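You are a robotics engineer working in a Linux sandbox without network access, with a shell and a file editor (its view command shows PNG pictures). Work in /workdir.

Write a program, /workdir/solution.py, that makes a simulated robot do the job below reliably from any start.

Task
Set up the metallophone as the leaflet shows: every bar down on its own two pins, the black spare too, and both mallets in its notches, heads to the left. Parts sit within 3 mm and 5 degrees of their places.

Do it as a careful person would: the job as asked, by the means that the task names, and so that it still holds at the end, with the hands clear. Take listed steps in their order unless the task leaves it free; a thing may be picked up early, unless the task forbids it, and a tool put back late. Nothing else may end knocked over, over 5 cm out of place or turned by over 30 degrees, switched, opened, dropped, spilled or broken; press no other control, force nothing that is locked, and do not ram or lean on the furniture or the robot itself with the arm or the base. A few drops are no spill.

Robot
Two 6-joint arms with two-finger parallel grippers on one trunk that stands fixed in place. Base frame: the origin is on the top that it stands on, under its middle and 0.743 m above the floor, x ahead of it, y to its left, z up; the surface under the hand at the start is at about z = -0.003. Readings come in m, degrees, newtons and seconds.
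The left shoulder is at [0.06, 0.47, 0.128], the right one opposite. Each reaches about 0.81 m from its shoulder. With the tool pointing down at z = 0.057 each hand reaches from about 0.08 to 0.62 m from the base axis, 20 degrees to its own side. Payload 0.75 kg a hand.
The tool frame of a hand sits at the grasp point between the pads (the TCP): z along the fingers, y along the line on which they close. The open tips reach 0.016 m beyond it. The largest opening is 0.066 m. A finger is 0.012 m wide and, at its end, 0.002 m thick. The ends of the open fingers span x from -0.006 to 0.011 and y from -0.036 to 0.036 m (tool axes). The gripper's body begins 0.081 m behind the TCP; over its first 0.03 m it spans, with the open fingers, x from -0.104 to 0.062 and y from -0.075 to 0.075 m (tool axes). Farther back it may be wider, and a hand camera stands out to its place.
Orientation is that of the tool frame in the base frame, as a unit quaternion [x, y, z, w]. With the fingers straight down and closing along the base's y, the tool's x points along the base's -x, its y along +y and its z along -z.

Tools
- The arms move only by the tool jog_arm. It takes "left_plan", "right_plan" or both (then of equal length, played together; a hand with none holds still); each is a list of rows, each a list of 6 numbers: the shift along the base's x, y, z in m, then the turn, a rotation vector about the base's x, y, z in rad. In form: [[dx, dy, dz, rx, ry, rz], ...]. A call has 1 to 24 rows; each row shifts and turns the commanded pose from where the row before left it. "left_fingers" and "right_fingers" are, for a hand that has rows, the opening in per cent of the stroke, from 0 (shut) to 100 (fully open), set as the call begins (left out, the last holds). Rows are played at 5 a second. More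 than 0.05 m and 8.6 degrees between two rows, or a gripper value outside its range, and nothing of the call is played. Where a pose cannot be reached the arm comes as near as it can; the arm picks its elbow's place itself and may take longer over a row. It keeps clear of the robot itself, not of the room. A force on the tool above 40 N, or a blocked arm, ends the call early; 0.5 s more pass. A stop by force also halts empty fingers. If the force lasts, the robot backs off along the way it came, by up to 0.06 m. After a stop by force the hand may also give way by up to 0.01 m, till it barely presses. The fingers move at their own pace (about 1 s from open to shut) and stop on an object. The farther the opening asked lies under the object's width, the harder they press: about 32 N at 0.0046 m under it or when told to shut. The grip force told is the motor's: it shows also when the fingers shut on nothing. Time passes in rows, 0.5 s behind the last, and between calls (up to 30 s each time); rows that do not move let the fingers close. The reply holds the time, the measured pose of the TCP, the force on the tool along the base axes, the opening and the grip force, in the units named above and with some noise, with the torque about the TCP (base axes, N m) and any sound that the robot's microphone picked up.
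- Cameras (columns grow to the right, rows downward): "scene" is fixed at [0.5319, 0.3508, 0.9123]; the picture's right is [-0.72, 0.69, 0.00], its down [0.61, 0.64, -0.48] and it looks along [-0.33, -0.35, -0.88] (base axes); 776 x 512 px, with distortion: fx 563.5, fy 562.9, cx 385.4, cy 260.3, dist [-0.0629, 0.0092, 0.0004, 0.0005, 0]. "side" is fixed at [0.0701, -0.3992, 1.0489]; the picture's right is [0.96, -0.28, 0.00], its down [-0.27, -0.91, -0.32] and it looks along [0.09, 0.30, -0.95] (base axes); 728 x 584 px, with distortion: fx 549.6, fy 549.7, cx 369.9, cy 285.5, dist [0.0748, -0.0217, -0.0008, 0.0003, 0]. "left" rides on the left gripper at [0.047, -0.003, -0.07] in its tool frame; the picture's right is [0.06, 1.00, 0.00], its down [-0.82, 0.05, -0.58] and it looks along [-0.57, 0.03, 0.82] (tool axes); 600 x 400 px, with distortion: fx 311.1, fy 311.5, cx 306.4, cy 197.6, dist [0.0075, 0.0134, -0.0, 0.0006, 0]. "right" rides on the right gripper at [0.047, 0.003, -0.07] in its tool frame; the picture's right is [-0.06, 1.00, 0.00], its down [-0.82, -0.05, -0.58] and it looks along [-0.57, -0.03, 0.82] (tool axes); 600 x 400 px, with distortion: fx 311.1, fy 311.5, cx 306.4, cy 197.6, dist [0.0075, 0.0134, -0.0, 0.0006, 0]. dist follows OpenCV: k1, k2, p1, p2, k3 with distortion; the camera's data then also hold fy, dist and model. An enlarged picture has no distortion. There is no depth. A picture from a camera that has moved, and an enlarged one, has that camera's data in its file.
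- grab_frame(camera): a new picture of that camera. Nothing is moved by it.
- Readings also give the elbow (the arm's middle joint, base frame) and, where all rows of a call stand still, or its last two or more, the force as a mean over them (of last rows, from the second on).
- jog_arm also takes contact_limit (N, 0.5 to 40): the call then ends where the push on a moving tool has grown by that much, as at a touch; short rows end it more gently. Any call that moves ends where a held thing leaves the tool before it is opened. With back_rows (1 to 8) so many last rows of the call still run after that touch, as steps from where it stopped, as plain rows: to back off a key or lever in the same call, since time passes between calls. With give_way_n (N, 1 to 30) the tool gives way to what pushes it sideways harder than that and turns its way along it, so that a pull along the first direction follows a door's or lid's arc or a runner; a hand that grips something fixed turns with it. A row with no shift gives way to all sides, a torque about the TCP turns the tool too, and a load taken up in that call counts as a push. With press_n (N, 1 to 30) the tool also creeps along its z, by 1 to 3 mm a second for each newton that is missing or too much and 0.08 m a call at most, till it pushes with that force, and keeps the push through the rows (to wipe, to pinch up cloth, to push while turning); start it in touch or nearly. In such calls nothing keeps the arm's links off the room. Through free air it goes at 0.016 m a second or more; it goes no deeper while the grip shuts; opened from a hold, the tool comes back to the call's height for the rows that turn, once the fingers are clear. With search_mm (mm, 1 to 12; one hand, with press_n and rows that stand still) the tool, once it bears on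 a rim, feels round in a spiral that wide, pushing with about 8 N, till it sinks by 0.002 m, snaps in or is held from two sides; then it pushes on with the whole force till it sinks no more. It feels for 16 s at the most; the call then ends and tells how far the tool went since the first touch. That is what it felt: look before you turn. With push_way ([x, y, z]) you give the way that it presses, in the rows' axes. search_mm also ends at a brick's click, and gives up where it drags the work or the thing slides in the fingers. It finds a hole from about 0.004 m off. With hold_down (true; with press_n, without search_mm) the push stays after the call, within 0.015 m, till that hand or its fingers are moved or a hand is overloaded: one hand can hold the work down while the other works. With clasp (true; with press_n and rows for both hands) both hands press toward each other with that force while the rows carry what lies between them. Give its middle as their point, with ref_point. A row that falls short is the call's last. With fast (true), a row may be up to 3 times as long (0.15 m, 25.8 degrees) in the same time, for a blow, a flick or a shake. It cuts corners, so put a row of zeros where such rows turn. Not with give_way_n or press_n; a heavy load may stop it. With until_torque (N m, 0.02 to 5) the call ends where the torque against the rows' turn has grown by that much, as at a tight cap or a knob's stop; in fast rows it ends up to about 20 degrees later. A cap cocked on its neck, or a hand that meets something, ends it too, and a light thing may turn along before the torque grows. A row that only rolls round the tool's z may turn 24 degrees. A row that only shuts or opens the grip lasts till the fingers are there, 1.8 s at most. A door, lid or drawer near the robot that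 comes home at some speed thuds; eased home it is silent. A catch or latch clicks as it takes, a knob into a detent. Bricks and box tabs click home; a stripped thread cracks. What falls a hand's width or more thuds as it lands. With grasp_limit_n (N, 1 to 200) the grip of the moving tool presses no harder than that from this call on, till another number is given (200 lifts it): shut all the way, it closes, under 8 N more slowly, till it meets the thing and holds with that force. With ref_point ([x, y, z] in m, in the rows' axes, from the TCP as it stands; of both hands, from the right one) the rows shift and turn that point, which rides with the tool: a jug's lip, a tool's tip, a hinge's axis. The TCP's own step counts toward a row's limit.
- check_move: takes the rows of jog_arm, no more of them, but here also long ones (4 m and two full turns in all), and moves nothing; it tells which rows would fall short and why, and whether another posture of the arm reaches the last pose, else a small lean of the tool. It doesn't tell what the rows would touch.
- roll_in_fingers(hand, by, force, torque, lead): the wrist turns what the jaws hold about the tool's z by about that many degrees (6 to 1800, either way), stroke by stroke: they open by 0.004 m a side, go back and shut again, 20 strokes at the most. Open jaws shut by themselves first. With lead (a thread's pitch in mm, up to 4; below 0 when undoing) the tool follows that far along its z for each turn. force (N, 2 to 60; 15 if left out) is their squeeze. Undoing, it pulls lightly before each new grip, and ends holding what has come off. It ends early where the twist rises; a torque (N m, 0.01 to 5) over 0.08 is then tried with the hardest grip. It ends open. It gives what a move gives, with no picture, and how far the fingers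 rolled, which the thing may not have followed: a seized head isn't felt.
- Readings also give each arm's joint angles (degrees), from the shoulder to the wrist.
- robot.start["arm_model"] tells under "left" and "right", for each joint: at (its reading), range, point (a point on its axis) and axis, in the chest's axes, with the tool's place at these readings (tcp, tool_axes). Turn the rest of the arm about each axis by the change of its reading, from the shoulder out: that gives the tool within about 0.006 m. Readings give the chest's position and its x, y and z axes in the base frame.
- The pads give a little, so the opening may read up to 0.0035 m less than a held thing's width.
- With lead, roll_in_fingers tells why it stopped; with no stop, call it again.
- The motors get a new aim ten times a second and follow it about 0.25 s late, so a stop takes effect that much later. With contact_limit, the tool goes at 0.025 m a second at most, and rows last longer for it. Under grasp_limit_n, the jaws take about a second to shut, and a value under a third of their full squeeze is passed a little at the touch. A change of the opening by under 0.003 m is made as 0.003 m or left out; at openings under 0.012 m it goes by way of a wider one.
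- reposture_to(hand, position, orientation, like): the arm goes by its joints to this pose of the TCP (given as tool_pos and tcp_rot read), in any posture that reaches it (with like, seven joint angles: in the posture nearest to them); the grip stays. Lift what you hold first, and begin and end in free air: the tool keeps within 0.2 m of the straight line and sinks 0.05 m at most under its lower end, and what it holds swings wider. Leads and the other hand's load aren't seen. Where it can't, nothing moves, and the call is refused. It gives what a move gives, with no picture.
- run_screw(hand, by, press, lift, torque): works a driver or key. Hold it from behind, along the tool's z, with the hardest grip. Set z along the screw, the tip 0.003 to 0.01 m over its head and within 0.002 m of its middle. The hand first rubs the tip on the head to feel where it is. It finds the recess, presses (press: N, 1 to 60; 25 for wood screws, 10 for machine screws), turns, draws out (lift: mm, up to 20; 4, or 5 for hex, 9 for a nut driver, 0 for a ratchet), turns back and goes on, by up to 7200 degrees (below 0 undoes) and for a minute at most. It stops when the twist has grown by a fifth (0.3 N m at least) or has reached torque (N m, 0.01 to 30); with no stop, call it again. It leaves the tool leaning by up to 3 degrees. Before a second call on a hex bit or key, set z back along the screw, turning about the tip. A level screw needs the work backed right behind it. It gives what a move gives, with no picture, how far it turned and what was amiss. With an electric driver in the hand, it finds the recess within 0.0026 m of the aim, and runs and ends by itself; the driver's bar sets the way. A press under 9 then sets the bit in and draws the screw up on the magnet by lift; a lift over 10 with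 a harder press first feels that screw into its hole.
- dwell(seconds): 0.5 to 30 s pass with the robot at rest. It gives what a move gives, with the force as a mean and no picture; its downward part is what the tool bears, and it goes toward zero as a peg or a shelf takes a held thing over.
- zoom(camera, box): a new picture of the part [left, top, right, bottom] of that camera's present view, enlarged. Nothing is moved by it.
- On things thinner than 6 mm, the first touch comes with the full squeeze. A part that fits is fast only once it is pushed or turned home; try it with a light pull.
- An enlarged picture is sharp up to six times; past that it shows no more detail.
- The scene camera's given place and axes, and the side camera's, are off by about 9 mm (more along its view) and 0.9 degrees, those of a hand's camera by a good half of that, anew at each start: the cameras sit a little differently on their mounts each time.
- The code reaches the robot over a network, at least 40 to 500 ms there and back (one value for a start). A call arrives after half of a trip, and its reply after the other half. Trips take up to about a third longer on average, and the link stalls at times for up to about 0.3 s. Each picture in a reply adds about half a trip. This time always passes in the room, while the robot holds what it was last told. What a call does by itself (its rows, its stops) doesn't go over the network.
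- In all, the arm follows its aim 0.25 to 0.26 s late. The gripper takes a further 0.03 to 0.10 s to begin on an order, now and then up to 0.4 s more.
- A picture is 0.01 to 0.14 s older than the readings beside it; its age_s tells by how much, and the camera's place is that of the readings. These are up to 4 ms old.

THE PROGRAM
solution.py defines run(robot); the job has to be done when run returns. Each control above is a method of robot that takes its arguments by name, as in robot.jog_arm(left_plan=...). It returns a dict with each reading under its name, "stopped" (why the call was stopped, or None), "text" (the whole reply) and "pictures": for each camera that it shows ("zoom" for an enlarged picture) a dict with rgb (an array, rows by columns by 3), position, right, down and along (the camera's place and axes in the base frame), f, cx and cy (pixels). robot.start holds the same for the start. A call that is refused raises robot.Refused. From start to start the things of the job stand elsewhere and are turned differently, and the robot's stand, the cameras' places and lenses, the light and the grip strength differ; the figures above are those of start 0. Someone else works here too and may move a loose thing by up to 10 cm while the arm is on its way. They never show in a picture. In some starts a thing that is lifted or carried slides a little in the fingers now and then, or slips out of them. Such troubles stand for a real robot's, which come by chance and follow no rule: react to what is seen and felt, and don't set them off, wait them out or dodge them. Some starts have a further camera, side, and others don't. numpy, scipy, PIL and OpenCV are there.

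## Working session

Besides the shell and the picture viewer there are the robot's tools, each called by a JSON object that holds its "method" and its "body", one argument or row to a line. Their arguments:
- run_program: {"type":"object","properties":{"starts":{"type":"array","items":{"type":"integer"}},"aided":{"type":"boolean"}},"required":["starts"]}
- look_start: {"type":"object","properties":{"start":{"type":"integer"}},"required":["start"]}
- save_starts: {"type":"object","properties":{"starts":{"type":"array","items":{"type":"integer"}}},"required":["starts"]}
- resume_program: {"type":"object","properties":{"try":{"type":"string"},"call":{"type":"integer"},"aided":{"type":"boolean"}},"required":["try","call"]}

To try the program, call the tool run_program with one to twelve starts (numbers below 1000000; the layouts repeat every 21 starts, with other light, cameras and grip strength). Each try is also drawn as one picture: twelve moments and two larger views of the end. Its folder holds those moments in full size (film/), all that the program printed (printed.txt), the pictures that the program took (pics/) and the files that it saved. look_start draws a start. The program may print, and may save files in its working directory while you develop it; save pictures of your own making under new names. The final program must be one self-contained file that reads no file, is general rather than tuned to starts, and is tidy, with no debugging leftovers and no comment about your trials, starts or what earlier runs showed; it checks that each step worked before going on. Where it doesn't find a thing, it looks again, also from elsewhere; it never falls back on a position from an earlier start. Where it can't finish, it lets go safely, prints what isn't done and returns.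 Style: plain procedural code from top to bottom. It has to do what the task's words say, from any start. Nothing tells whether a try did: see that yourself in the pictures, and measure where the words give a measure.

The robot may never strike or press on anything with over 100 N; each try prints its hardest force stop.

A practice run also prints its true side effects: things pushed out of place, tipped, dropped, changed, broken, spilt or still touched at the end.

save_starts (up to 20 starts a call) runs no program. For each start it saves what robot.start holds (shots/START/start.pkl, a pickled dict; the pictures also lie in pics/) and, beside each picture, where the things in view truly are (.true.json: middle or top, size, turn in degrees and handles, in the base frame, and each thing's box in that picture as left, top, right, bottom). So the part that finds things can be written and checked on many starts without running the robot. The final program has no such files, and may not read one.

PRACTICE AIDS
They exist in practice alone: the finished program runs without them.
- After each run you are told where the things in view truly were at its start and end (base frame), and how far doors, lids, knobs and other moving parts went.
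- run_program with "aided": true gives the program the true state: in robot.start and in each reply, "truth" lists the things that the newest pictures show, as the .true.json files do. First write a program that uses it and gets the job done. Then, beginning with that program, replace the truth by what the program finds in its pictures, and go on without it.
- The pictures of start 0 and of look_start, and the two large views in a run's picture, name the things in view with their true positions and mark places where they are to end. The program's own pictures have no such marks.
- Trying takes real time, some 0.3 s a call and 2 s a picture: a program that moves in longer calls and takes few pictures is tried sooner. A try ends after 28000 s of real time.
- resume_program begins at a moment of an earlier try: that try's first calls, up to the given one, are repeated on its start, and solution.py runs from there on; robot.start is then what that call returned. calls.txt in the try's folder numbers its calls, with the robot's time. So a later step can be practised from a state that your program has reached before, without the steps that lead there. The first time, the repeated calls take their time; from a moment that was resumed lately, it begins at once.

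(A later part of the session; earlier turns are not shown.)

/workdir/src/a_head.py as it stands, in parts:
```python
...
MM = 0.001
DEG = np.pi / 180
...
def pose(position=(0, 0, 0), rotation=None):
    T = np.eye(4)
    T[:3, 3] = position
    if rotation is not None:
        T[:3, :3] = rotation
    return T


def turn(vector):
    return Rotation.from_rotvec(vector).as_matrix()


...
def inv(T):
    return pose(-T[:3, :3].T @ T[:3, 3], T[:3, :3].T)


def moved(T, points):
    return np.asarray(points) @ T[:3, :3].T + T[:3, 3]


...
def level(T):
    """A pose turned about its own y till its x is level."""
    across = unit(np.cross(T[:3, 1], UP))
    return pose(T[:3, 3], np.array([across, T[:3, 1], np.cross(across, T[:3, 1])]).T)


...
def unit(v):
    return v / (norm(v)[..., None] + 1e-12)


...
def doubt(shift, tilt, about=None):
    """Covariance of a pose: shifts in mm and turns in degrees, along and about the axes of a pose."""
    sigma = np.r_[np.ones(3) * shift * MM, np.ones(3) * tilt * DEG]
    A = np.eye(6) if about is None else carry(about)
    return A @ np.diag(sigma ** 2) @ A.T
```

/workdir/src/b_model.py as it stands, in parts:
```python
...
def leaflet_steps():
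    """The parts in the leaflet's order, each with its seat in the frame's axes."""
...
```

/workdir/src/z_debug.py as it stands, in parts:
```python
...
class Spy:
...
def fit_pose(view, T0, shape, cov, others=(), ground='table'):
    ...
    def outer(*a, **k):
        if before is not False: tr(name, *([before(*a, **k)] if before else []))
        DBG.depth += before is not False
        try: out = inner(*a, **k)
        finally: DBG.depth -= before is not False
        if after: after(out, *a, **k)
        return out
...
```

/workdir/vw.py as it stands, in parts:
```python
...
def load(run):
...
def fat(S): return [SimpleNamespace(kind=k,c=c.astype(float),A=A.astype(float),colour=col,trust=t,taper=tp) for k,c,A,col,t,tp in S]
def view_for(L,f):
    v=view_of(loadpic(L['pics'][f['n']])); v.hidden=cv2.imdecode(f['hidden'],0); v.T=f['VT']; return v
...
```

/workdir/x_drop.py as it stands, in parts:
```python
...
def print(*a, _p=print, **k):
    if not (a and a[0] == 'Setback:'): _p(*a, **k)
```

```bash
cd /workdir && cat vw.py | head -60; grep -n "def merit_of" -A6 src/*.py; ls runs | tr '\n' ' '; du -sh runs; df -h /workdir | tail -1
```

```text
from dev import *
def load(run):
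    run=str(run); a,_,b=run.partition(':'); d=sorted(glob.glob(f'/workdir/runs/{int(a):03d}_'+('start'+b if b else '*')))[0]
    L=pickle.load(open(d+'/log.pkl','rb')); L['dir']=d
    L['pics']={}
    calls=open(d+'/calls.txt').read().splitlines(); L['calls']=calls
    files=sorted(f for f in glob.glob(d+'/pics/*.png') if not os.path.basename(f).startswith('000_'))
    files.sort(key=lambda f:int(os.path.basename(f).split('_')[0]))
    jogs={m[0] for m in L['moves']}; last=L.get('last') or max([f['n'] for f in L['fits']]+list(jogs))
    ns=[n for n in range(L.get('first',0)+1,last+1) if n not in jogs]
    if L.get('first'): files=files[max(len(files)-len(ns),0):]
    L['pics']=dict(zip(ns,files)); L['nfiles']=(len(ns),len(files))
    return L
def fat(S): return [SimpleNamespace(kind=k,c=c.astype(float),A=A.astype(float),colour=col,trust=t,taper=tp) for k,c,A,col,t,tp in S]
def view_for(L,f):
    v=view_of(loadpic(L['pics'][f['n']])); v.hidden=cv2.imdecode(f['hidden'],0); v.T=f['VT']; return v
def refit(L,k,**kw):
    f=L['fits'][k]; v=view_for(L,f)
    return v,fit_pose(v,kw.get('T0',f['T0']),fat(f['shape']),kw.get('cov',f['cov']),fat(f['others']),kw.get('ground',f['ground']))
def logged(L,k,T=None):
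    f=L['fits'][k]; v=view_for(L,f)
    T=f['T'] if T is None else T; sh,ot=fat(f['shape']),fat(f['others'])
    return v,refine_pose(v,T,T,np.eye(6)*1e-14,lambda X:edge_points(v,X,sh,ot,f['ground']))
if __name__=='__main__':
    L=load(sys.argv[1]); cols=int(sys.argv[2]); sc=float(sys.argv[3]); ims=[]
    for a in sys.argv[4:]:
        if a[0]=='p':
            v=view_of(loadpic(L['pics'][int(a[1:])])); ims.append(draw(v,[],sc,1.3,a)); continue
        R=[logged(L,int(k)) for k in a.split('+')]
        ims.append(draw(R[0][0],[r[1] for r in R],sc,1.3,' '.join('#%s %s %.2f'%(k,L['fits'][int(k)]['what'],L['fits'][int(k)]['support']) for k in a.split('+'))))
    if os.environ.get('CROP'):
        a,b,c,d=(int(int(v)*sc) for v in os.environ['CROP'].split(',')); ims=[i[b:d,a:c] for i in ims]
    sheet(ims,cols); print(L['nfiles'])
src/c_track.py:233:def merit_of(fit):
src/c_track.py-234-    return fit.support - 0.002 * fit.off ** 2
src/c_track.py-235-
src/c_track.py-236-
src/c_track.py-237-def fit_pose(view, T0, shape, cov, others=(), ground='table'):
src/c_track.py-238-    """Fits a shape expected at T0 (camera's axes) with covariance cov (its own axes) to the edges in a picture.
src/c_track.py-239-
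003_start3 004_start9 005_start6 006_start18 007_start12 008_start12 009_start12 010_start12 011_start12 012_start12 013_start12 014_start12 015_start12 016_start0 016_start1 017_start1 018_start1 019_start0 020_start1 021_start16 022_start16 023_start21 023_start22 024_start23 024_start24 024_start25 024_start30 025_start24 026_start26 026_start28 026_start34 026_start36 026_start40 027_start27 027_start29 027_start31 027_start32 027_start35 027_start38 027_start39 028_start23 028_start25 028_start31 029_start21 029_start22 029_start23 029_start24 029_start29 029_start35 030_start24 031_start34 032_start34 033_start13 033_start15 033_start19 033_start20 033_start5 033_start7 034_start7 035_start7 036_start5 037_start100 037_start101 037_start102 037_start105 037_start109 037_start111 037_start117 4.2G	runs
/dev/vda        252G  5.8G   76G   8% /
```

```bash
cd /workdir && cat > t66.py <<'E'
from vw import *
import time
def fp(view,part,T,others,shift,tilt,depth):
    middle = part.keys.mean(0) * 0.6
    cov = doubt(np.array(shift), np.array(tilt) * [1, 0.01, 1], pose(middle))
    sight = unit(moved(inv(T), view.T[:3, 3]) - middle) * depth * MM
    cov[:3, :3] += np.outer(sight, sight)
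    fit = fit_pose(view, inv(view.T) @ T, part.shape, cov, others, 'shade'); fit.T=view.T@fit.T
    return fit
part=leaflet_steps()[-1]
runs=[d.split('/')[-1] for d in sorted(glob.glob('runs/0[23]*')) if os.path.exists(d+'/log.pkl') and int(d[5:8])>=26]
for r in runs[int(sys.argv[1])::2]:
    try: L=load(r[:3]+':'+r.split('start')[1])
    except Exception as e: continue
    F=[(k,f) for k,f in enumerate(L['fits']) if f['what']=='ball' and f['caller'] in('guesses','sight_again')]
    low=[(k,f) for k,f in F if 0.55<f['support']<0.92 and f['count']>12]
    print(r,len(F),len(low),flush=True)
    for k,f in low[:8]:
        try: v=view_for(L,f)
        except Exception: continue
        T=level(v.T@f['T']); ot=fat(f['others']); t0=time.time()
        ax=unit(np.cross([0,1,0],moved(inv(T),v.T[:3,3])))
        R=[fp(v,part,T@pose(rotation=turn(ax*a*DEG)),ot,(1,2,1),(1,1,0.7),2) for a in range(-20,21,4)]
        b=max(R,key=merit_of)
        print('   call',f['n'],f['caller'][:7],'was %.2f n %d slope %.0f z %.0f -> %.2f n %d slope %.0f z %.0f  (%.1fs)'%(f['support'],f['count'],np.degrees(np.arcsin(T[2,1])),T[2,3]/MM,b.support,b.count,np.degrees(np.arcsin(b.T[2,1])),b.T[2,3]/MM,time.time()-t0), '<<<' if b.support>f['support']+0.05 else '')
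E
(python3 t66.py 0 > o0.txt 2>&1 &  python3 t66.py 1 > o1.txt 2>&1; wait); cat o0.txt o1.txt | cut -c1-130
```

```text
026_start26 41 28
   call 573 guesses was 0.80 n 40 slope 2 z 18 -> 0.89 n 44 slope -2 z 18  (2.5s) <<<
   call 573 guesses was 0.84 n 42 slope 2 z 23 -> 0.93 n 45 slope -6 z 23  (3.7s) <<<
   call 573 guesses was 0.90 n 45 slope -2 z 21 -> 0.93 n 45 slope -6 z 21  (4.5s) 
   call 577 sight_a was 0.91 n 64 slope -2 z 24 -> 0.91 n 64 slope -2 z 24  (4.8s) 
   call 579 sight_a was 0.91 n 63 slope -2 z 25 -> 0.91 n 63 slope -2 z 25  (2.1s) 
   call 596 guesses was 0.80 n 40 slope 0 z 27 -> 0.90 n 36 slope -8 z 27  (1.4s) <<<
   call 596 guesses was 0.83 n 40 slope 1 z 22 -> 0.89 n 33 slope -7 z 22  (1.4s) <<<
   call 596 guesses was 0.79 n 38 slope 1 z 27 -> 0.90 n 38 slope -7 z 27  (2.6s) <<<
026_start34 37 23
   call 717 guesses was 0.88 n 43 slope 3 z 19 -> 0.96 n 45 slope -5 z 19  (1.5s) <<<
   call 721 sight_a was 0.83 n 45 slope 2 z 20 -> 0.91 n 44 slope -10 z 21  (1.7s) <<<
   call 723 sight_a was 0.83 n 51 slope 2 z 21 -> 0.93 n 30 slope 22 z 21  (3.1s) <<<
   call 769 guesses was 0.73 n 33 slope 3 z 13 -> 0.77 n 35 slope 3 z 13  (2.8s) 
   call 769 guesses was 0.76 n 37 slope 3 z 25 -> 0.89 n 41 slope -5 z 25  (2.9s) <<<
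   call 773 sight_a was 0.90 n 58 slope -8 z 33 -> 0.91 n 60 slope -4 z 33  (3.8s) 
   call 777 sight_a was 0.87 n 65 slope -8 z 34 -> 0.95 n 71 slope -4 z 34  (4.5s) <<<
   call 792 guesses was 0.81 n 39 slope 0 z 27 -> 0.94 n 29 slope -16 z 27  (2.7s) <<<
026_start40 38 28
   call 784 guesses was 0.74 n 37 slope 2 z 16 -> 0.83 n 39 slope -10 z 16  (1.4s) <<<
   call 784 guesses was 0.72 n 36 slope 2 z 21 -> 0.80 n 38 slope -14 z 21  (1.4s) <<<
   call 784 guesses was 0.70 n 35 slope -2 z 25 -> 0.78 n 37 slope -14 z 25  (1.4s) <<<
   call 784 guesses was 0.68 n 32 slope 2 z 7 -> 0.78 n 36 slope -6 z 7  (1.4s) <<<
   call 784 guesses was 0.69 n 31 slope 2 z 0 -> 0.73 n 31 slope -10 z 0  (1.4s) 
   call 784 guesses was 0.74 n 38 slope 4 z 29 -> 0.81 n 38 slope -16 z 29  (2.7s) <<<
   call 788 sight_a was 0.66 n 45 slope 2 z 18 -> 0.65 n 45 slope 2 z 19  (3.1s) 
   call 788 sight_a was 0.63 n 47 slope 1 z 21 -> 0.66 n 50 slope 5 z 20  (3.1s) 
027_start29 8 4
   call 443 sight_a was 0.85 n 61 slope 0 z 18 -> 0.91 n 30 slope 20 z 18  (3.3s) <<<
   call 460 guesses was 0.87 n 42 slope 0 z 27 -> 0.96 n 34 slope -12 z 27  (2.7s) <<<
   call 467 sight_a was 0.87 n 51 slope 0 z 16 -> 0.87 n 51 slope 0 z 16  (3.2s) 
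   call 484 guesses was 0.87 n 43 slope 0 z 27 -> 0.96 n 30 slope -20 z 27  (2.8s) <<<
027_start32 21 15
   call 505 guesses was 0.86 n 40 slope 1 z 16 -> 0.86 n 40 slope 1 z 16  (3.8s) 
   call 508 sight_a was 0.85 n 43 slope 0 z 24 -> 0.86 n 42 slope -3 z 24  (4.5s) 
   call 510 sight_a was 0.85 n 48 slope 1 z 24 -> 0.86 n 23 slope 16 z 24  (2.7s) 
   call 512 sight_a was 0.86 n 48 slope 1 z 24 -> 0.87 n 48 slope 1 z 25  (2.0s) 
   call 528 guesses was 0.92 n 44 slope 0 z 27 -> 0.92 n 43 slope -4 z 27  (2.6s) 
   call 530 guesses was 0.88 n 43 slope 3 z 21 -> 0.98 n 45 slope -9 z 22  (2.8s) <<<
   call 534 sight_a was 0.87 n 47 slope 2 z 24 -> 0.93 n 49 slope -2 z 24  (3.1s) <<<
   call 536 sight_a was 0.85 n 47 slope 1 z 24 -> 0.93 n 30 slope 19 z 25  (3.1s) <<<
027_start38 8 4
   call 463 sight_a was 0.74 n 21 slope 1 z 18 -> 0.78 n 22 slope -3 z 18  (2.5s) 
   call 483 sight_a was 0.91 n 67 slope 2 z 20 -> 0.95 n 70 slope -2 z 20  (3.5s) 
   call 485 sight_a was 0.89 n 54 slope 1 z 20 -> 0.91 n 54 slope -2 z 20  (2.1s) 
   call 504 guesses was 0.84 n 43 slope 0 z 27 -> 0.95 n 28 slope -20 z 27  (1.9s) <<<
028_start23 0 0
028_start31 0 0
029_start22 21 2
   call 1195 sight_a was 0.90 n 63 slope 2 z 18 -> 0.90 n 63 slope 3 z 18  (3.7s) 
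   call 1251 sight_a was 0.89 n 65 slope 3 z 22 -> 0.96 n 72 slope 6 z 22  (2.1s) <<<
029_start24 48 28
   call 802 guesses was 0.74 n 34 slope 2 z 15 -> 0.74 n 34 slope 2 z 16  (2.3s) 
   call 806 sight_a was 0.90 n 57 slope 2 z 27 -> 0.91 n 60 slope 2 z 28  (2.9s) 
   call 808 sight_a was 0.91 n 66 slope 2 z 29 -> 0.91 n 66 slope 2 z 29  (2.3s) 
   call 816 guesses was 0.78 n 33 slope 2 z 10 -> 0.78 n 33 slope -5 z 10  (1.9s) 
   call 816 guesses was 0.69 n 31 slope 1 z 15 -> 0.75 n 31 slope -10 z 14  (2.8s) <<<
   call 816 guesses was 0.68 n 33 slope 7 z 17 -> 0.71 n 37 slope 26 z 16  (4.6s) 
   call 816 guesses was 0.70 n 28 slope 2 z 2 -> 0.73 n 30 slope -17 z 2  (3.0s) 
   call 816 guesses was 0.70 n 28 slope 2 z 2 -> 0.73 n 30 slope -17 z 2  (1.9s) 
029_start35 41 21
   call 1069 sight_a was 0.91 n 49 slope 1 z 18 -> 0.92 n 53 slope 1 z 18  (2.7s) 
   call 1071 sight_a was 0.82 n 48 slope 1 z 19 -> 0.82 n 48 slope 0 z 19  (3.0s) 
   call 1089 sight_a was 0.89 n 67 slope 1 z 18 -> 0.89 n 68 slope 1 z 18  (3.3s) 
   call 1102 guesses was 0.83 n 39 slope 3 z 9 -> 0.86 n 38 slope -17 z 9  (2.0s) 
   call 1102 guesses was 0.58 n 27 slope 3 z 20 -> 0.66 n 30 slope -8 z 20  (2.1s) <<<
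   call 1102 guesses was 0.81 n 39 slope 8 z 4 -> 0.85 n 38 slope -11 z 5  (2.9s) 
   call 1102 guesses was 0.83 n 39 slope 2 z 5 -> 0.86 n 38 slope -18 z 5  (3.7s) 
   call 1102 guesses was 0.84 n 39 slope 3 z 3 -> 0.86 n 39 slope -9 z 4  (4.1s) 
031_start34 0 0
033_start13 34 13
   call 929 guesses was 0.86 n 41 slope 3 z 16 -> 0.98 n 46 slope -1 z 17  (2.7s) <<<
   call 929 guesses was 0.86 n 41 slope 2 z 19 -> 0.98 n 46 slope -2 z 18  (2.0s) <<<
   call 933 sight_a was 0.88 n 48 slope -2 z 19 -> 0.90 n 52 slope 2 z 19  (3.8s) 
   call 935 sight_a was 0.89 n 59 slope -1 z 20 -> 0.89 n 59 slope -1 z 20  (4.5s) 
   call 943 guesses was 0.73 n 14 slope 3 z 49 -> 0.77 n 14 slope -8 z 49  (2.2s) 
   call 951 sight_a was 0.78 n 37 slope 1 z 52 -> 0.83 n 39 slope 1 z 52  (3.5s) 
   call 953 sight_a was 0.83 n 40 slope 1 z 52 -> 0.83 n 40 slope 1 z 52  (3.9s) 
   call 955 sight_a was 0.81 n 43 slope 0 z 55 -> 0.80 n 43 slope 0 z 55  (3.1s) 
033_start19 43 28
   call 1117 guesses was 0.78 n 37 slope 2 z 16 -> 0.79 n 37 slope -2 z 16  (3.2s) 
   call 1117 guesses was 0.82 n 41 slope 1 z 25 -> 0.86 n 43 slope 1 z 25  (3.1s) 
   call 1121 sight_a was 0.90 n 56 slope -7 z 35 -> 0.91 n 60 slope 1 z 35  (3.3s) 
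   call 1123 sight_a was 0.91 n 66 slope -7 z 36 -> 0.93 n 68 slope -3 z 36  (4.1s) 
   call 1131 guesses was 0.67 n 25 slope 8 z 17 -> 0.71 n 29 slope 25 z 16  (4.1s) 
   call 1133 guesses was 0.82 n 37 slope 2 z 1 -> 0.84 n 37 slope -2 z 1  (4.5s) 
   call 1137 sight_a was 0.71 n 45 slope 3 z 10 -> 0.76 n 49 slope 7 z 11  (4.0s) <<<
   call 1139 sight_a was 0.77 n 57 slope 3 z 14 -> 0.87 n 65 slope 6 z 15  (3.8s) <<<
033_start5 18 11
   call 1206 guesses was 0.63 n 27 slope 1 z 24 -> 0.68 n 28 slope -8 z 24  (3.9s) <<<
   call 1206 guesses was 0.58 n 25 slope 0 z 33 -> 0.68 n 31 slope 8 z 33  (4.0s) <<<
   call 1208 guesses was 0.76 n 36 slope 2 z 11 -> 0.88 n 39 slope -18 z 12  (3.8s) <<<
   call 1208 guesses was 0.76 n 36 slope 2 z 15 -> 0.88 n 39 slope -17 z 15  (5.0s) <<<
   call 1208 guesses was 0.76 n 36 slope 2 z 13 -> 0.89 n 39 slope -18 z 13  (4.6s) <<<
   call 1208 guesses was 0.72 n 33 slope 2 z 3 -> 0.92 n 40 slope -13 z 4  (3.1s) <<<
   call 1208 guesses was 0.77 n 34 slope 2 z 2 -> 0.90 n 39 slope -10 z 2  (3.7s) <<<
   call 1212 sight_a was 0.60 n 40 slope 3 z -1 -> 0.59 n 39 slope 3 z -2  (4.0s) 
034_start7 0 0
036_start5 0 0
037_start101 60 21
   call 840 guesses was 0.88 n 32 slope 1 z 51 -> 0.88 n 32 slope 1 z 51  (1.3s) 
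   call 842 guesses was 0.86 n 38 slope 1 z 51 -> 0.88 n 18 slope -19 z 51  (2.1s) 
   call 863 guesses was 0.85 n 41 slope -0 z 27 -> 0.99 n 29 slope -20 z 27  (1.6s) <<<
   call 890 sight_a was 0.81 n 57 slope 1 z 12 -> 0.96 n 67 slope 1 z 12  (2.8s) <<<
   call 915 guesses was 0.70 n 33 slope 2 z 18 -> 0.72 n 34 slope -2 z 18  (3.5s) 
   call 940 guesses was 0.82 n 40 slope -0 z 27 -> 0.99 n 29 slope -20 z 27  (1.6s) <<<
   call 962 sight_a was 0.86 n 50 slope 1 z 25 -> 0.94 n 32 slope -19 z 25  (2.0s) <<<
   call 971 guesses was 0.73 n 36 slope 0 z 27 -> 0.88 n 28 slope -20 z 27  (3.0s) <<<
037_start105 58 25
   call 740 sight_a was 0.89 n 69 slope -0 z 3 -> 0.88 n 68 slope -1 z 3  (3.2s) 
   call 753 guesses was 0.88 n 42 slope 2 z 13 -> 0.96 n 44 slope -6 z 13  (3.4s) <<<
   call 757 sight_a was 0.90 n 48 slope 1 z 14 -> 0.91 n 48 slope 1 z 14  (3.7s) 
   call 776 guesses was 0.89 n 44 slope 0 z 27 -> 0.91 n 43 slope -4 z 27  (3.5s) 
   call 778 guesses was 0.85 n 40 slope 2 z 4 -> 0.97 n 44 slope -10 z 4  (3.5s) <<<
   call 778 guesses was 0.75 n 36 slope 2 z 10 -> 0.97 n 44 slope -13 z 10  (2.5s) <<<
   call 778 guesses was 0.84 n 41 slope 5 z 4 -> 0.97 n 44 slope -15 z 4  (3.0s) <<<
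   call 778 guesses was 0.85 n 40 slope 2 z 1 -> 0.97 n 44 slope -14 z 2  (2.7s) <<<
037_start111 51 17
   call 660 guesses was 0.77 n 37 slope 2 z 15 -> 0.81 n 39 slope -3 z 15  (3.7s) 
   call 660 guesses was 0.89 n 46 slope 3 z 25 -> 0.97 n 48 slope -5 z 26  (1.9s) <<<
   call 674 guesses was 0.86 n 16 slope 3 z 49 -> 0.90 n 16 slope 13 z 49  (1.1s) 
   call 676 guesses was 0.87 n 33 slope 1 z 48 -> 0.88 n 33 slope 1 z 48  (1.6s) 
   call 680 sight_a was 0.59 n 21 slope 3 z 44 -> 0.75 n 31 slope 10 z 44  (1.7s) <<<
   call 701 guesses was 0.87 n 41 slope -0 z 27 -> 0.94 n 35 slope -8 z 27  (1.9s) <<<
   call 703 guesses was 0.87 n 43 slope 2 z 20 -> 0.98 n 46 slope -18 z 20  (3.6s) <<<
   call 703 guesses was 0.87 n 44 slope 2 z 23 -> 0.97 n 46 slope -18 z 22  (3.7s) <<<
026_start28 26 13
   call 828 guesses was 0.91 n 43 slope 0 z 27 -> 0.99 n 29 slope -20 z 27  (3.6s) <<<
   call 838 sight_a was 0.91 n 57 slope 1 z 18 -> 0.91 n 58 slope 1 z 18  (2.3s) 
   call 855 guesses was 0.75 n 37 slope 2 z 11 -> 0.90 n 41 slope -18 z 10  (1.9s) <<<
   call 855 guesses was 0.67 n 33 slope 2 z 18 -> 0.83 n 38 slope -18 z 18  (1.7s) <<<
   call 855 guesses was 0.84 n 41 slope 5 z 9 -> 0.90 n 41 slope -15 z 9  (1.9s) <<<
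   call 855 guesses was 0.76 n 37 slope 2 z 9 -> 0.90 n 41 slope -18 z 9  (1.5s) <<<
   call 855 guesses was 0.78 n 38 slope 3 z 7 -> 0.90 n 42 slope -14 z 8  (1.5s) <<<
   call 855 guesses was 0.62 n 31 slope 2 z 28 -> 0.67 n 32 slope -6 z 28  (1.5s) <<<
026_start36 60 47
   call 649 sight_a was 0.83 n 46 slope 1 z 16 -> 0.85 n 24 slope 20 z 16  (3.3s) 
   call 658 guesses was 0.81 n 39 slope -0 z 28 -> 0.83 n 38 slope -4 z 28  (2.9s) 
   call 658 guesses was 0.90 n 46 slope 2 z 39 -> 1.00 n 37 slope -14 z 39  (3.2s) <<<
   call 662 sight_a was 0.88 n 55 slope 2 z 39 -> 1.00 n 59 slope -10 z 39  (3.4s) <<<
   call 664 sight_a was 0.88 n 65 slope 2 z 39 -> 1.00 n 70 slope -10 z 40  (3.3s) <<<
   call 669 guesses was 0.90 n 47 slope 2 z 38 -> 1.00 n 35 slope -18 z 38  (2.9s) <<<
   call 675 sight_a was 0.88 n 48 slope 2 z 39 -> 0.99 n 50 slope -10 z 40  (2.3s) <<<
   call 677 sight_a was 0.90 n 63 slope 2 z 40 -> 0.99 n 66 slope -10 z 40  (1.6s) <<<
027_start27 11 4
   call 510 guesses was 0.85 n 42 slope 0 z 27 -> 0.92 n 43 slope -4 z 27  (1.4s) <<<
   call 533 guesses was 0.91 n 44 slope 0 z 27 -> 0.92 n 43 slope -4 z 27  (1.3s) 
   call 555 sight_a was 0.92 n 58 slope -1 z 28 -> 0.92 n 46 slope -13 z 28  (1.4s) 
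   call 565 guesses was 0.88 n 43 slope 0 z 27 -> 0.92 n 43 slope -4 z 27  (1.7s) 
027_start31 8 4
   call 481 sight_a was 0.92 n 68 slope 1 z 20 -> 0.97 n 72 slope -3 z 20  (4.0s) <<<
   call 498 guesses was 0.87 n 41 slope 0 z 27 -> 0.99 n 29 slope -20 z 27  (3.8s) <<<
   call 506 sight_a was 0.90 n 67 slope 1 z 20 -> 0.95 n 71 slope -3 z 20  (3.4s) 
   call 521 guesses was 0.90 n 43 slope 0 z 27 -> 0.99 n 29 slope -20 z 27  (2.7s) <<<
027_start35 11 6
   call 514 sight_a was 0.83 n 48 slope 1 z 18 -> 0.84 n 49 slope 0 z 18  (2.4s) 
   call 531 guesses was 0.88 n 44 slope 0 z 27 -> 0.96 n 46 slope -4 z 27  (2.6s) <<<
   call 539 sight_a was 0.87 n 66 slope 1 z 17 -> 0.87 n 67 slope 1 z 17  (3.2s) 
   call 578 sight_a was 0.84 n 57 slope -0 z 26 -> 0.93 n 46 slope -12 z 26  (3.0s) <<<
   call 580 sight_a was 0.89 n 68 slope -0 z 26 -> 0.99 n 50 slope -20 z 26  (3.4s) <<<
   call 588 guesses was 0.89 n 44 slope 0 z 27 -> 0.91 n 44 slope -4 z 27  (2.2s) 
027_start39 15 13
   call 472 sight_a was 0.85 n 44 slope 1 z 19 -> 0.85 n 44 slope 0 z 20  (1.4s) 
   call 474 sight_a was 0.87 n 57 slope 0 z 21 -> 0.96 n 65 slope 0 z 22  (1.6s) <<<
   call 491 guesses was 0.90 n 43 slope 0 z 27 -> 0.91 n 42 slope -4 z 27  (1.3s) 
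   call 493 guesses was 0.90 n 40 slope 1 z 13 -> 0.90 n 40 slope 1 z 13  (1.4s) 
   call 497 sight_a was 0.78 n 40 slope 1 z 16 -> 0.78 n 40 slope 1 z 17  (1.5s) 
   call 499 sight_a was 0.70 n 40 slope 1 z 18 -> 0.74 n 42 slope 1 z 19  (1.5s) 
   call 501 sight_a was 0.71 n 40 slope 1 z 19 -> 0.72 n 23 slope 21 z 19  (2.9s) 
   call 520 guesses was 0.90 n 43 slope 0 z 27 -> 0.91 n 42 slope -4 z 27  (2.7s) 
028_start25 0 0
029_start21 48 21
   call 750 sight_a was 0.91 n 70 slope 0 z 19 -> 0.91 n 70 slope 0 z 19  (3.3s) 
   call 760 guesses was 0.79 n 14 slope -1 z 28 -> 0.91 n 16 slope 12 z 28  (2.0s) <<<
   call 760 guesses was 0.68 n 13 slope -3 z 38 -> 0.75 n 14 slope 10 z 38  (2.2s) <<<
   call 760 guesses was 0.72 n 12 slope -0 z 20 -> 0.92 n 16 slope -10 z 20  (1.8s) <<<
   call 760 guesses was 0.78 n 14 slope -1 z 33 -> 0.89 n 16 slope 11 z 33  (1.7s) <<<
   call 766 sight_a was 0.88 n 59 slope 1 z 13 -> 0.88 n 57 slope 1 z 13  (4.5s) 
   call 768 sight_a was 0.87 n 55 slope 1 z 12 -> 0.86 n 54 slope 1 z 12  (5.1s) 
   call 770 sight_a was 0.84 n 47 slope 1 z 12 -> 0.84 n 47 slope 0 z 12  (4.9s) 
029_start23 64 22
   call 893 guesses was 0.79 n 36 slope 1 z 12 -> 0.91 n 38 slope -18 z 11  (3.8s) <<<
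   call 893 guesses was 0.74 n 33 slope 2 z 19 -> 0.81 n 34 slope -18 z 19  (4.3s) <<<
   call 893 guesses was 0.75 n 34 slope 4 z 11 -> 0.86 n 36 slope -16 z 10  (3.3s) <<<
   call 893 guesses was 0.77 n 33 slope 2 z 8 -> 0.88 n 35 slope -18 z 8  (2.0s) <<<
   call 893 guesses was 0.75 n 32 slope 1 z 3 -> 0.85 n 34 slope -11 z 3  (3.0s) <<<
   call 897 sight_a was 0.86 n 57 slope 1 z 11 -> 0.90 n 58 slope -3 z 11  (4.8s) 
   call 899 sight_a was 0.92 n 68 slope 0 z 11 -> 0.92 n 68 slope 0 z 11  (4.2s) 
   call 904 guesses was 0.84 n 38 slope 2 z 11 -> 0.96 n 41 slope -18 z 11  (3.7s) <<<
029_start29 33 10
   call 735 sight_a was 0.90 n 51 slope 1 z 18 -> 0.92 n 53 slope -2 z 18  (5.9s) 
   call 739 sight_a was 0.88 n 60 slope -0 z 18 -> 0.90 n 33 slope 20 z 18  (4.0s) 
   call 741 sight_a was 0.88 n 59 slope -0 z 18 -> 0.93 n 22 slope 20 z 18  (4.1s) <<<
   call 749 guesses was 0.75 n 18 slope 3 z 48 -> 0.78 n 17 slope -0 z 49  (1.7s) 
   call 759 sight_a was 0.71 n 18 slope 9 z 38 -> 0.67 n 14 slope 17 z 38  (1.8s) 
   call 761 sight_a was 0.68 n 23 slope 8 z 42 -> 0.75 n 14 slope -4 z 42  (4.4s) <<<
   call 763 sight_a was 0.85 n 24 slope 9 z 41 -> 0.90 n 13 slope 1 z 41  (2.2s) 
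   call 782 guesses was 0.86 n 41 slope -0 z 27 -> 0.98 n 30 slope -20 z 28  (1.9s) <<<
030_start24 0 0
032_start34 0 0
033_start15 36 17
   call 774 guesses was 0.92 n 44 slope 2 z 13 -> 0.97 n 43 slope -18 z 12  (1.6s) 
   call 790 guesses was 0.86 n 42 slope 2 z 0 -> 0.91 n 43 slope -6 z 1  (3.3s) 
   call 790 guesses was 0.87 n 43 slope 1 z 4 -> 0.91 n 43 slope -7 z 3  (3.4s) 
   call 790 guesses was 0.88 n 43 slope 1 z 2 -> 0.90 n 43 slope -3 z 2  (2.0s) 
   call 820 guesses was 0.86 n 40 slope 1 z 8 -> 0.90 n 43 slope 5 z 8  (2.7s) 
   call 828 sight_a was 0.89 n 63 slope -1 z 20 -> 0.89 n 63 slope -1 z 20  (2.7s) 
   call 836 guesses was 0.86 n 39 slope 2 z 6 -> 0.97 n 41 slope -18 z 6  (3.7s) <<<
   call 836 guesses was 0.69 n 31 slope 0 z 17 -> 0.78 n 33 slope -16 z 16  (4.3s) <<<
033_start20 54 30
   call 905 guesses was 0.86 n 27 slope 0 z 50 -> 0.92 n 29 slope 0 z 50  (3.2s) <<<
   call 907 guesses was 0.90 n 39 slope 2 z 49 -> 0.90 n 39 slope 2 z 49  (3.3s) 
   call 910 sight_a was 0.84 n 38 slope 2 z 51 -> 0.84 n 39 slope 2 z 51  (2.1s) 
   call 912 sight_a was 0.90 n 31 slope 2 z 51 -> 0.84 n 31 slope 2 z 51  (2.5s) 
   call 935 guesses was 0.86 n 41 slope 0 z 27 -> 1.00 n 30 slope -20 z 27  (2.0s) <<<
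   call 937 guesses was 0.83 n 37 slope 2 z 12 -> 0.83 n 38 slope 2 z 13  (3.8s) 
   call 943 sight_a was 0.85 n 47 slope -0 z 23 -> 0.90 n 50 slope -4 z 23  (4.1s) 
   call 945 sight_a was 0.85 n 47 slope -0 z 23 -> 0.86 n 28 slope 17 z 23  (4.0s) 
033_start7 26 19
   call 1013 guesses was 0.78 n 36 slope 3 z 15 -> 0.84 n 36 slope -13 z 15  (2.8s) <<<
   call 1013 guesses was 0.88 n 42 slope 2 z 22 -> 0.92 n 41 slope -18 z 22  (2.5s) 
   call 1017 sight_a was 0.86 n 45 slope 1 z 25 -> 0.88 n 43 slope -6 z 26  (2.6s) 
   call 1019 sight_a was 0.79 n 45 slope 1 z 26 -> 0.86 n 48 slope -3 z 26  (2.5s) <<<
   call 1021 sight_a was 0.82 n 46 slope 1 z 25 -> 0.90 n 48 slope -3 z 25  (1.6s) <<<
   call 1037 sight_a was 0.92 n 51 slope 3 z 14 -> 0.96 n 55 slope 7 z 13  (1.5s) 
   call 1039 sight_a was 0.91 n 53 slope 4 z 14 -> 0.93 n 54 slope 4 z 14  (1.5s) 
   call 1070 guesses was 0.68 n 31 slope 2 z 14 -> 0.69 n 33 slope 10 z 14  (3.2s) 
035_start7 0 0
037_start100 129 85
   call 789 sight_a was 0.80 n 56 slope 2 z 15 -> 0.88 n 61 slope -2 z 16  (4.1s) <<<
   call 791 sight_a was 0.87 n 68 slope 2 z 17 -> 0.90 n 70 slope -2 z 18  (4.0s) 
   call 804 guesses was 0.83 n 40 slope 2 z 10 -> 0.93 n 42 slope -18 z 9  (3.6s) <<<
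   call 804 guesses was 0.64 n 31 slope 3 z 22 -> 0.64 n 32 slope 7 z 22  (4.0s) 
   call 804 guesses was 0.89 n 43 slope 7 z 7 -> 0.92 n 41 slope -12 z 7  (3.6s) 
   call 808 sight_a was 0.87 n 57 slope 8 z 6 -> 0.95 n 59 slope -4 z 6  (4.2s) <<<
   call 810 sight_a was 0.82 n 62 slope 8 z 6 -> 0.90 n 68 slope -0 z 6  (4.2s) <<<
   call 815 guesses was 0.78 n 38 slope 1 z 4 -> 0.91 n 41 slope -19 z 4  (3.2s) <<<
037_start102 108 74
   call 676 guesses was 0.86 n 42 slope 2 z 15 -> 0.85 n 42 slope 2 z 15  (2.9s) 
   call 676 guesses was 0.91 n 45 slope 2 z 22 -> 0.98 n 48 slope -2 z 22  (3.4s) <<<
   call 680 sight_a was 0.88 n 45 slope 1 z 24 -> 0.95 n 47 slope -2 z 24  (3.8s) <<<
   call 682 sight_a was 0.84 n 57 slope 0 z 24 -> 0.92 n 23 slope 19 z 24  (4.0s) <<<
   call 684 sight_a was 0.82 n 47 slope -0 z 24 -> 0.96 n 27 slope 18 z 25  (4.5s) <<<
   call 686 sight_a was 0.83 n 48 slope -0 z 24 -> 0.94 n 26 slope 18 z 24  (4.3s) <<<
   call 694 guesses was 0.62 n 13 slope -5 z 45 -> 0.75 n 22 slope 6 z 45  (1.4s) <<<
   call 694 guesses was 0.73 n 21 slope 1 z 48 -> 0.78 n 25 slope 4 z 48  (1.8s) <<<
037_start109 38 15
   call 772 guesses was 0.90 n 43 slope 1 z 16 -> 0.90 n 43 slope 1 z 16  (5.3s) 
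   call 776 sight_a was 0.69 n 37 slope 0 z 19 -> 0.69 n 37 slope 0 z 19  (5.0s) 
   call 778 sight_a was 0.75 n 42 slope 0 z 21 -> 0.88 n 22 slope 21 z 21  (3.8s) <<<
   call 786 guesses was 0.86 n 34 slope 2 z 11 -> 0.92 n 35 slope -16 z 11  (2.9s) <<<
   call 786 guesses was 0.90 n 35 slope 2 z 4 -> 0.95 n 36 slope -16 z 5  (1.6s) 
   call 788 guesses was 0.76 n 36 slope 2 z 6 -> 0.87 n 40 slope -17 z 6  (1.8s) <<<
   call 788 guesses was 0.76 n 36 slope 2 z 10 -> 0.84 n 38 slope -14 z 10  (1.8s) <<<
   call 788 guesses was 0.75 n 35 slope -1 z 9 -> 0.87 n 40 slope -21 z 9  (1.8s) <<<
037_start117 43 16
   call 800 guesses was 0.90 n 46 slope 2 z 19 -> 0.98 n 47 slope -14 z 19  (1.7s) <<<
   call 804 sight_a was 0.81 n 49 slope 1 z 21 -> 0.92 n 57 slope -3 z 22  (1.9s) <<<
   call 814 guesses was 0.81 n 21 slope 1 z 48 -> 0.81 n 21 slope 1 z 48  (1.3s) 
   call 816 guesses was 0.90 n 35 slope 2 z 47 -> 0.90 n 35 slope 2 z 47  (1.6s) 
   call 820 sight_a was 0.67 n 17 slope 4 z 42 -> 0.81 n 29 slope 12 z 43  (1.4s) <<<
   call 877 guesses was 0.90 n 37 slope 1 z 49 -> 0.90 n 37 slope 1 z 49  (1.5s) 
   call 881 sight_a was 0.87 n 40 slope 1 z 51 -> 0.83 n 40 slope 2 z 51  (1.7s) 
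   call 883 sight_a was 0.84 n 40 slope 2 z 51 -> 0.84 n 40 slope 2 z 52  (1.7s) 
```

```bash
cd /workdir && sed -n 225,266p src/c_track.py; grep -n "def level" -A8 src/a_head.py; grep -n "def rolled" -A4 src/a_head.py; grep -n "def find_mallets" -A32 src/e_find.py
```

```text
            weight = edges.weight * clear / (1 + ((gap - slopes @ d) / (0.3 * reach)) ** 2) ** 2
            d = np.linalg.solve((slopes.T * weight) @ slopes + stiff, (slopes.T * weight) @ gap - stiff @ so_far)
        T = T @ twist(d)
    good, firm, so_far = clear * (np.abs(gap - slopes @ d) < 1.2), edges.weight * ~edges.plain, twist_of(inv(T0) @ T)
    return SimpleNamespace(T=T, support=firm @ good / (firm.sum() + 1e-9), count=firm @ good, edges=edges, good=good,
                           off=np.sqrt(so_far @ stiff @ so_far), lines=slopes[edges.long])


def merit_of(fit):
    return fit.support - 0.002 * fit.off ** 2


def fit_pose(view, T0, shape, cov, others=(), ground='table'):
    """Fits a shape expected at T0 (camera's axes) with covariance cov (its own axes) to the edges in a picture.

    A second search keeps the long edges where the first one has put them and looks for the small features alone.
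    """
    def edges_at(T):
        return edge_points(view, T, shape, others, ground)

    first = refine_pose(view, search_pose(view, T0, cov, edges_at(T0), 5.0), T0, cov, edges_at)
    if first.count < 8:
        return first
    held = first.lines.T @ first.lines / max(len(first.lines), 1) / 0.8 ** 2
    left = np.linalg.inv(held + np.linalg.inv(cov))
    T = T0 @ twist(left @ held @ twist_of(inv(T0) @ first.T))
    edges = edges_at(T)
    second = refine_pose(view, search_pose(view, T, left * 1.5, some_of(edges, ~edges.long), 2.4), T0, cov, edges_at)
    return max(first, second, key=merit_of)


def hide_fingers(view, mount, width):
    """Marks the part of a hand's picture that its fingers and their carriages cover."""
    view.hidden[:] = 0
    for side in (-1, 1):
        outer, inner = FINGER[1] + 2.2 * (FINGER[0] - FINGER[1]), FINGER[3] + 1.8 * (FINGER[4] - FINGER[3])
        finger = np.vstack([outer, FINGER[1:4], inner])
        carriage = np.array([(x, y, z) for x, z in ((27, -41), (0, -55), (22, -55), (0, -80)) for y in (8, 60)]) * MM
        for points in (finger, carriage):
            pixels = project(view, moved(inv(mount), (points + (0, width / 2, 0)) * (1, side, 1)))
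            cv2.fillConvexPoly(view.hidden, cv2.convexHull(np.round(pixels).astype(np.int32)), 1)
    view.hidden = cv2.dilate(view.hidden, np.ones((9, 9), np.uint8))
54:def level(T):
55-    """A pose turned about its own y till its x is level."""
56-    across = unit(np.cross(T[:3, 1], UP))
57-    return pose(T[:3, 3], np.array([across, T[:3, 1], np.cross(across, T[:3, 1])]).T)
58-
59-
60-def yaw_of(T):
61-    return np.arctan2(T[1, 0], T[0, 0])
62-
49:def rolled(T, degrees):
50-    """A pose turned about its own y."""
51-    return T @ pose(rotation=turn((0, degrees * DEG, 0)))
52-
53-
175:def find_mallets(view, area, mallets, height):
176-    """Where mallets seem to lie, each a blue ball with a stick on it: a list of (mallet, pose, score)."""
177-    top, blueness = top_view(view, view.tone, area, height, 1.25 * MM), np.float32([0, -0.25, -1])
178-    blue = np.clip(top.image[..., :3] @ blueness, -0.15, 0.3) * top.image[..., 3]
179-    blob = cv2.GaussianBlur(blue, (0, 0), 5) - cv2.GaussianBlur(blue, (0, 0), 10)
180-    peaks = np.argwhere((blob == cv2.dilate(blob, np.ones((11, 11), np.uint8))) & (blob > 0.05))
181-    found, yaws = [], np.arange(0, 360, 0.75) * DEG
182-    circle = np.c_[np.cos(yaws), np.sin(yaws), 0 * yaws][::12]
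183-    for row, column in peaks[np.argsort(-blob[tuple(peaks.T)])[:16]]:
184-        centre = np.array([column, row]) * top.step + top.corner
185-        head = moved(inv(view.T), [*centre, height])
186-        facing = circle @ turn(np.cross(UP, unit(head))).T
187-        rings = sample(view.tone, project(view, head + np.reshape([3, 7, 15, 19], (4, 1, 1)) * MM * facing))
188-        rings = np.clip(rings @ blueness / 0.15, 0, 1).mean(1)
189-        roundness = rings[:2].mean() - rings[2:].mean()
190-        if roundness < 0.6:
191-            continue
192-        grid = strips(top, np.tile(centre, (len(yaws), 1)), yaws, np.arange(-10, 10.1, 2), np.arange(22, 225, 7))
193-        line = grid[:, :, 3:8, :3]
194-        one, two = line - grid[:, :, 0:5, :3], line - grid[:, :, 6:11, :3]
195-        ridge = np.clip(np.sqrt(np.sum(one * two, -1).clip(0)) / 0.08, 0, 1)
196-        ridge *= (norm(line - np.median(line, 1, keepdims=True)) < 0.2) & (line[..., 2] > 0.15)
197-        ridge *= line[..., 0] > np.percentile(view.tone[::4, ::4, 0], 90) - 0.35
198-        merit = np.where(grid[:, :, 3:8, 3] > 0.99, ridge, 0.35).mean(1)
199-        k, shift = np.unravel_index(merit.argmax(), merit.shape)
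200-        T = flat(*centre, height, yaws[k]) @ pose(((shift - 2) * MM, 0, 0))
201-        found += [(mallet, T, merit[k, shift] * min(1, roundness + 0.1)) for mallet in mallets]
202-    return best_claims(found, 0.012)
203-
204-
205-def find_frame(view, area, shape):
206-    """The frame's pose and the fit that backs it, or None."""
207-    step, size, redness = 2.5 * MM, 180, np.float32([-0.15, 1, -0.4])
```

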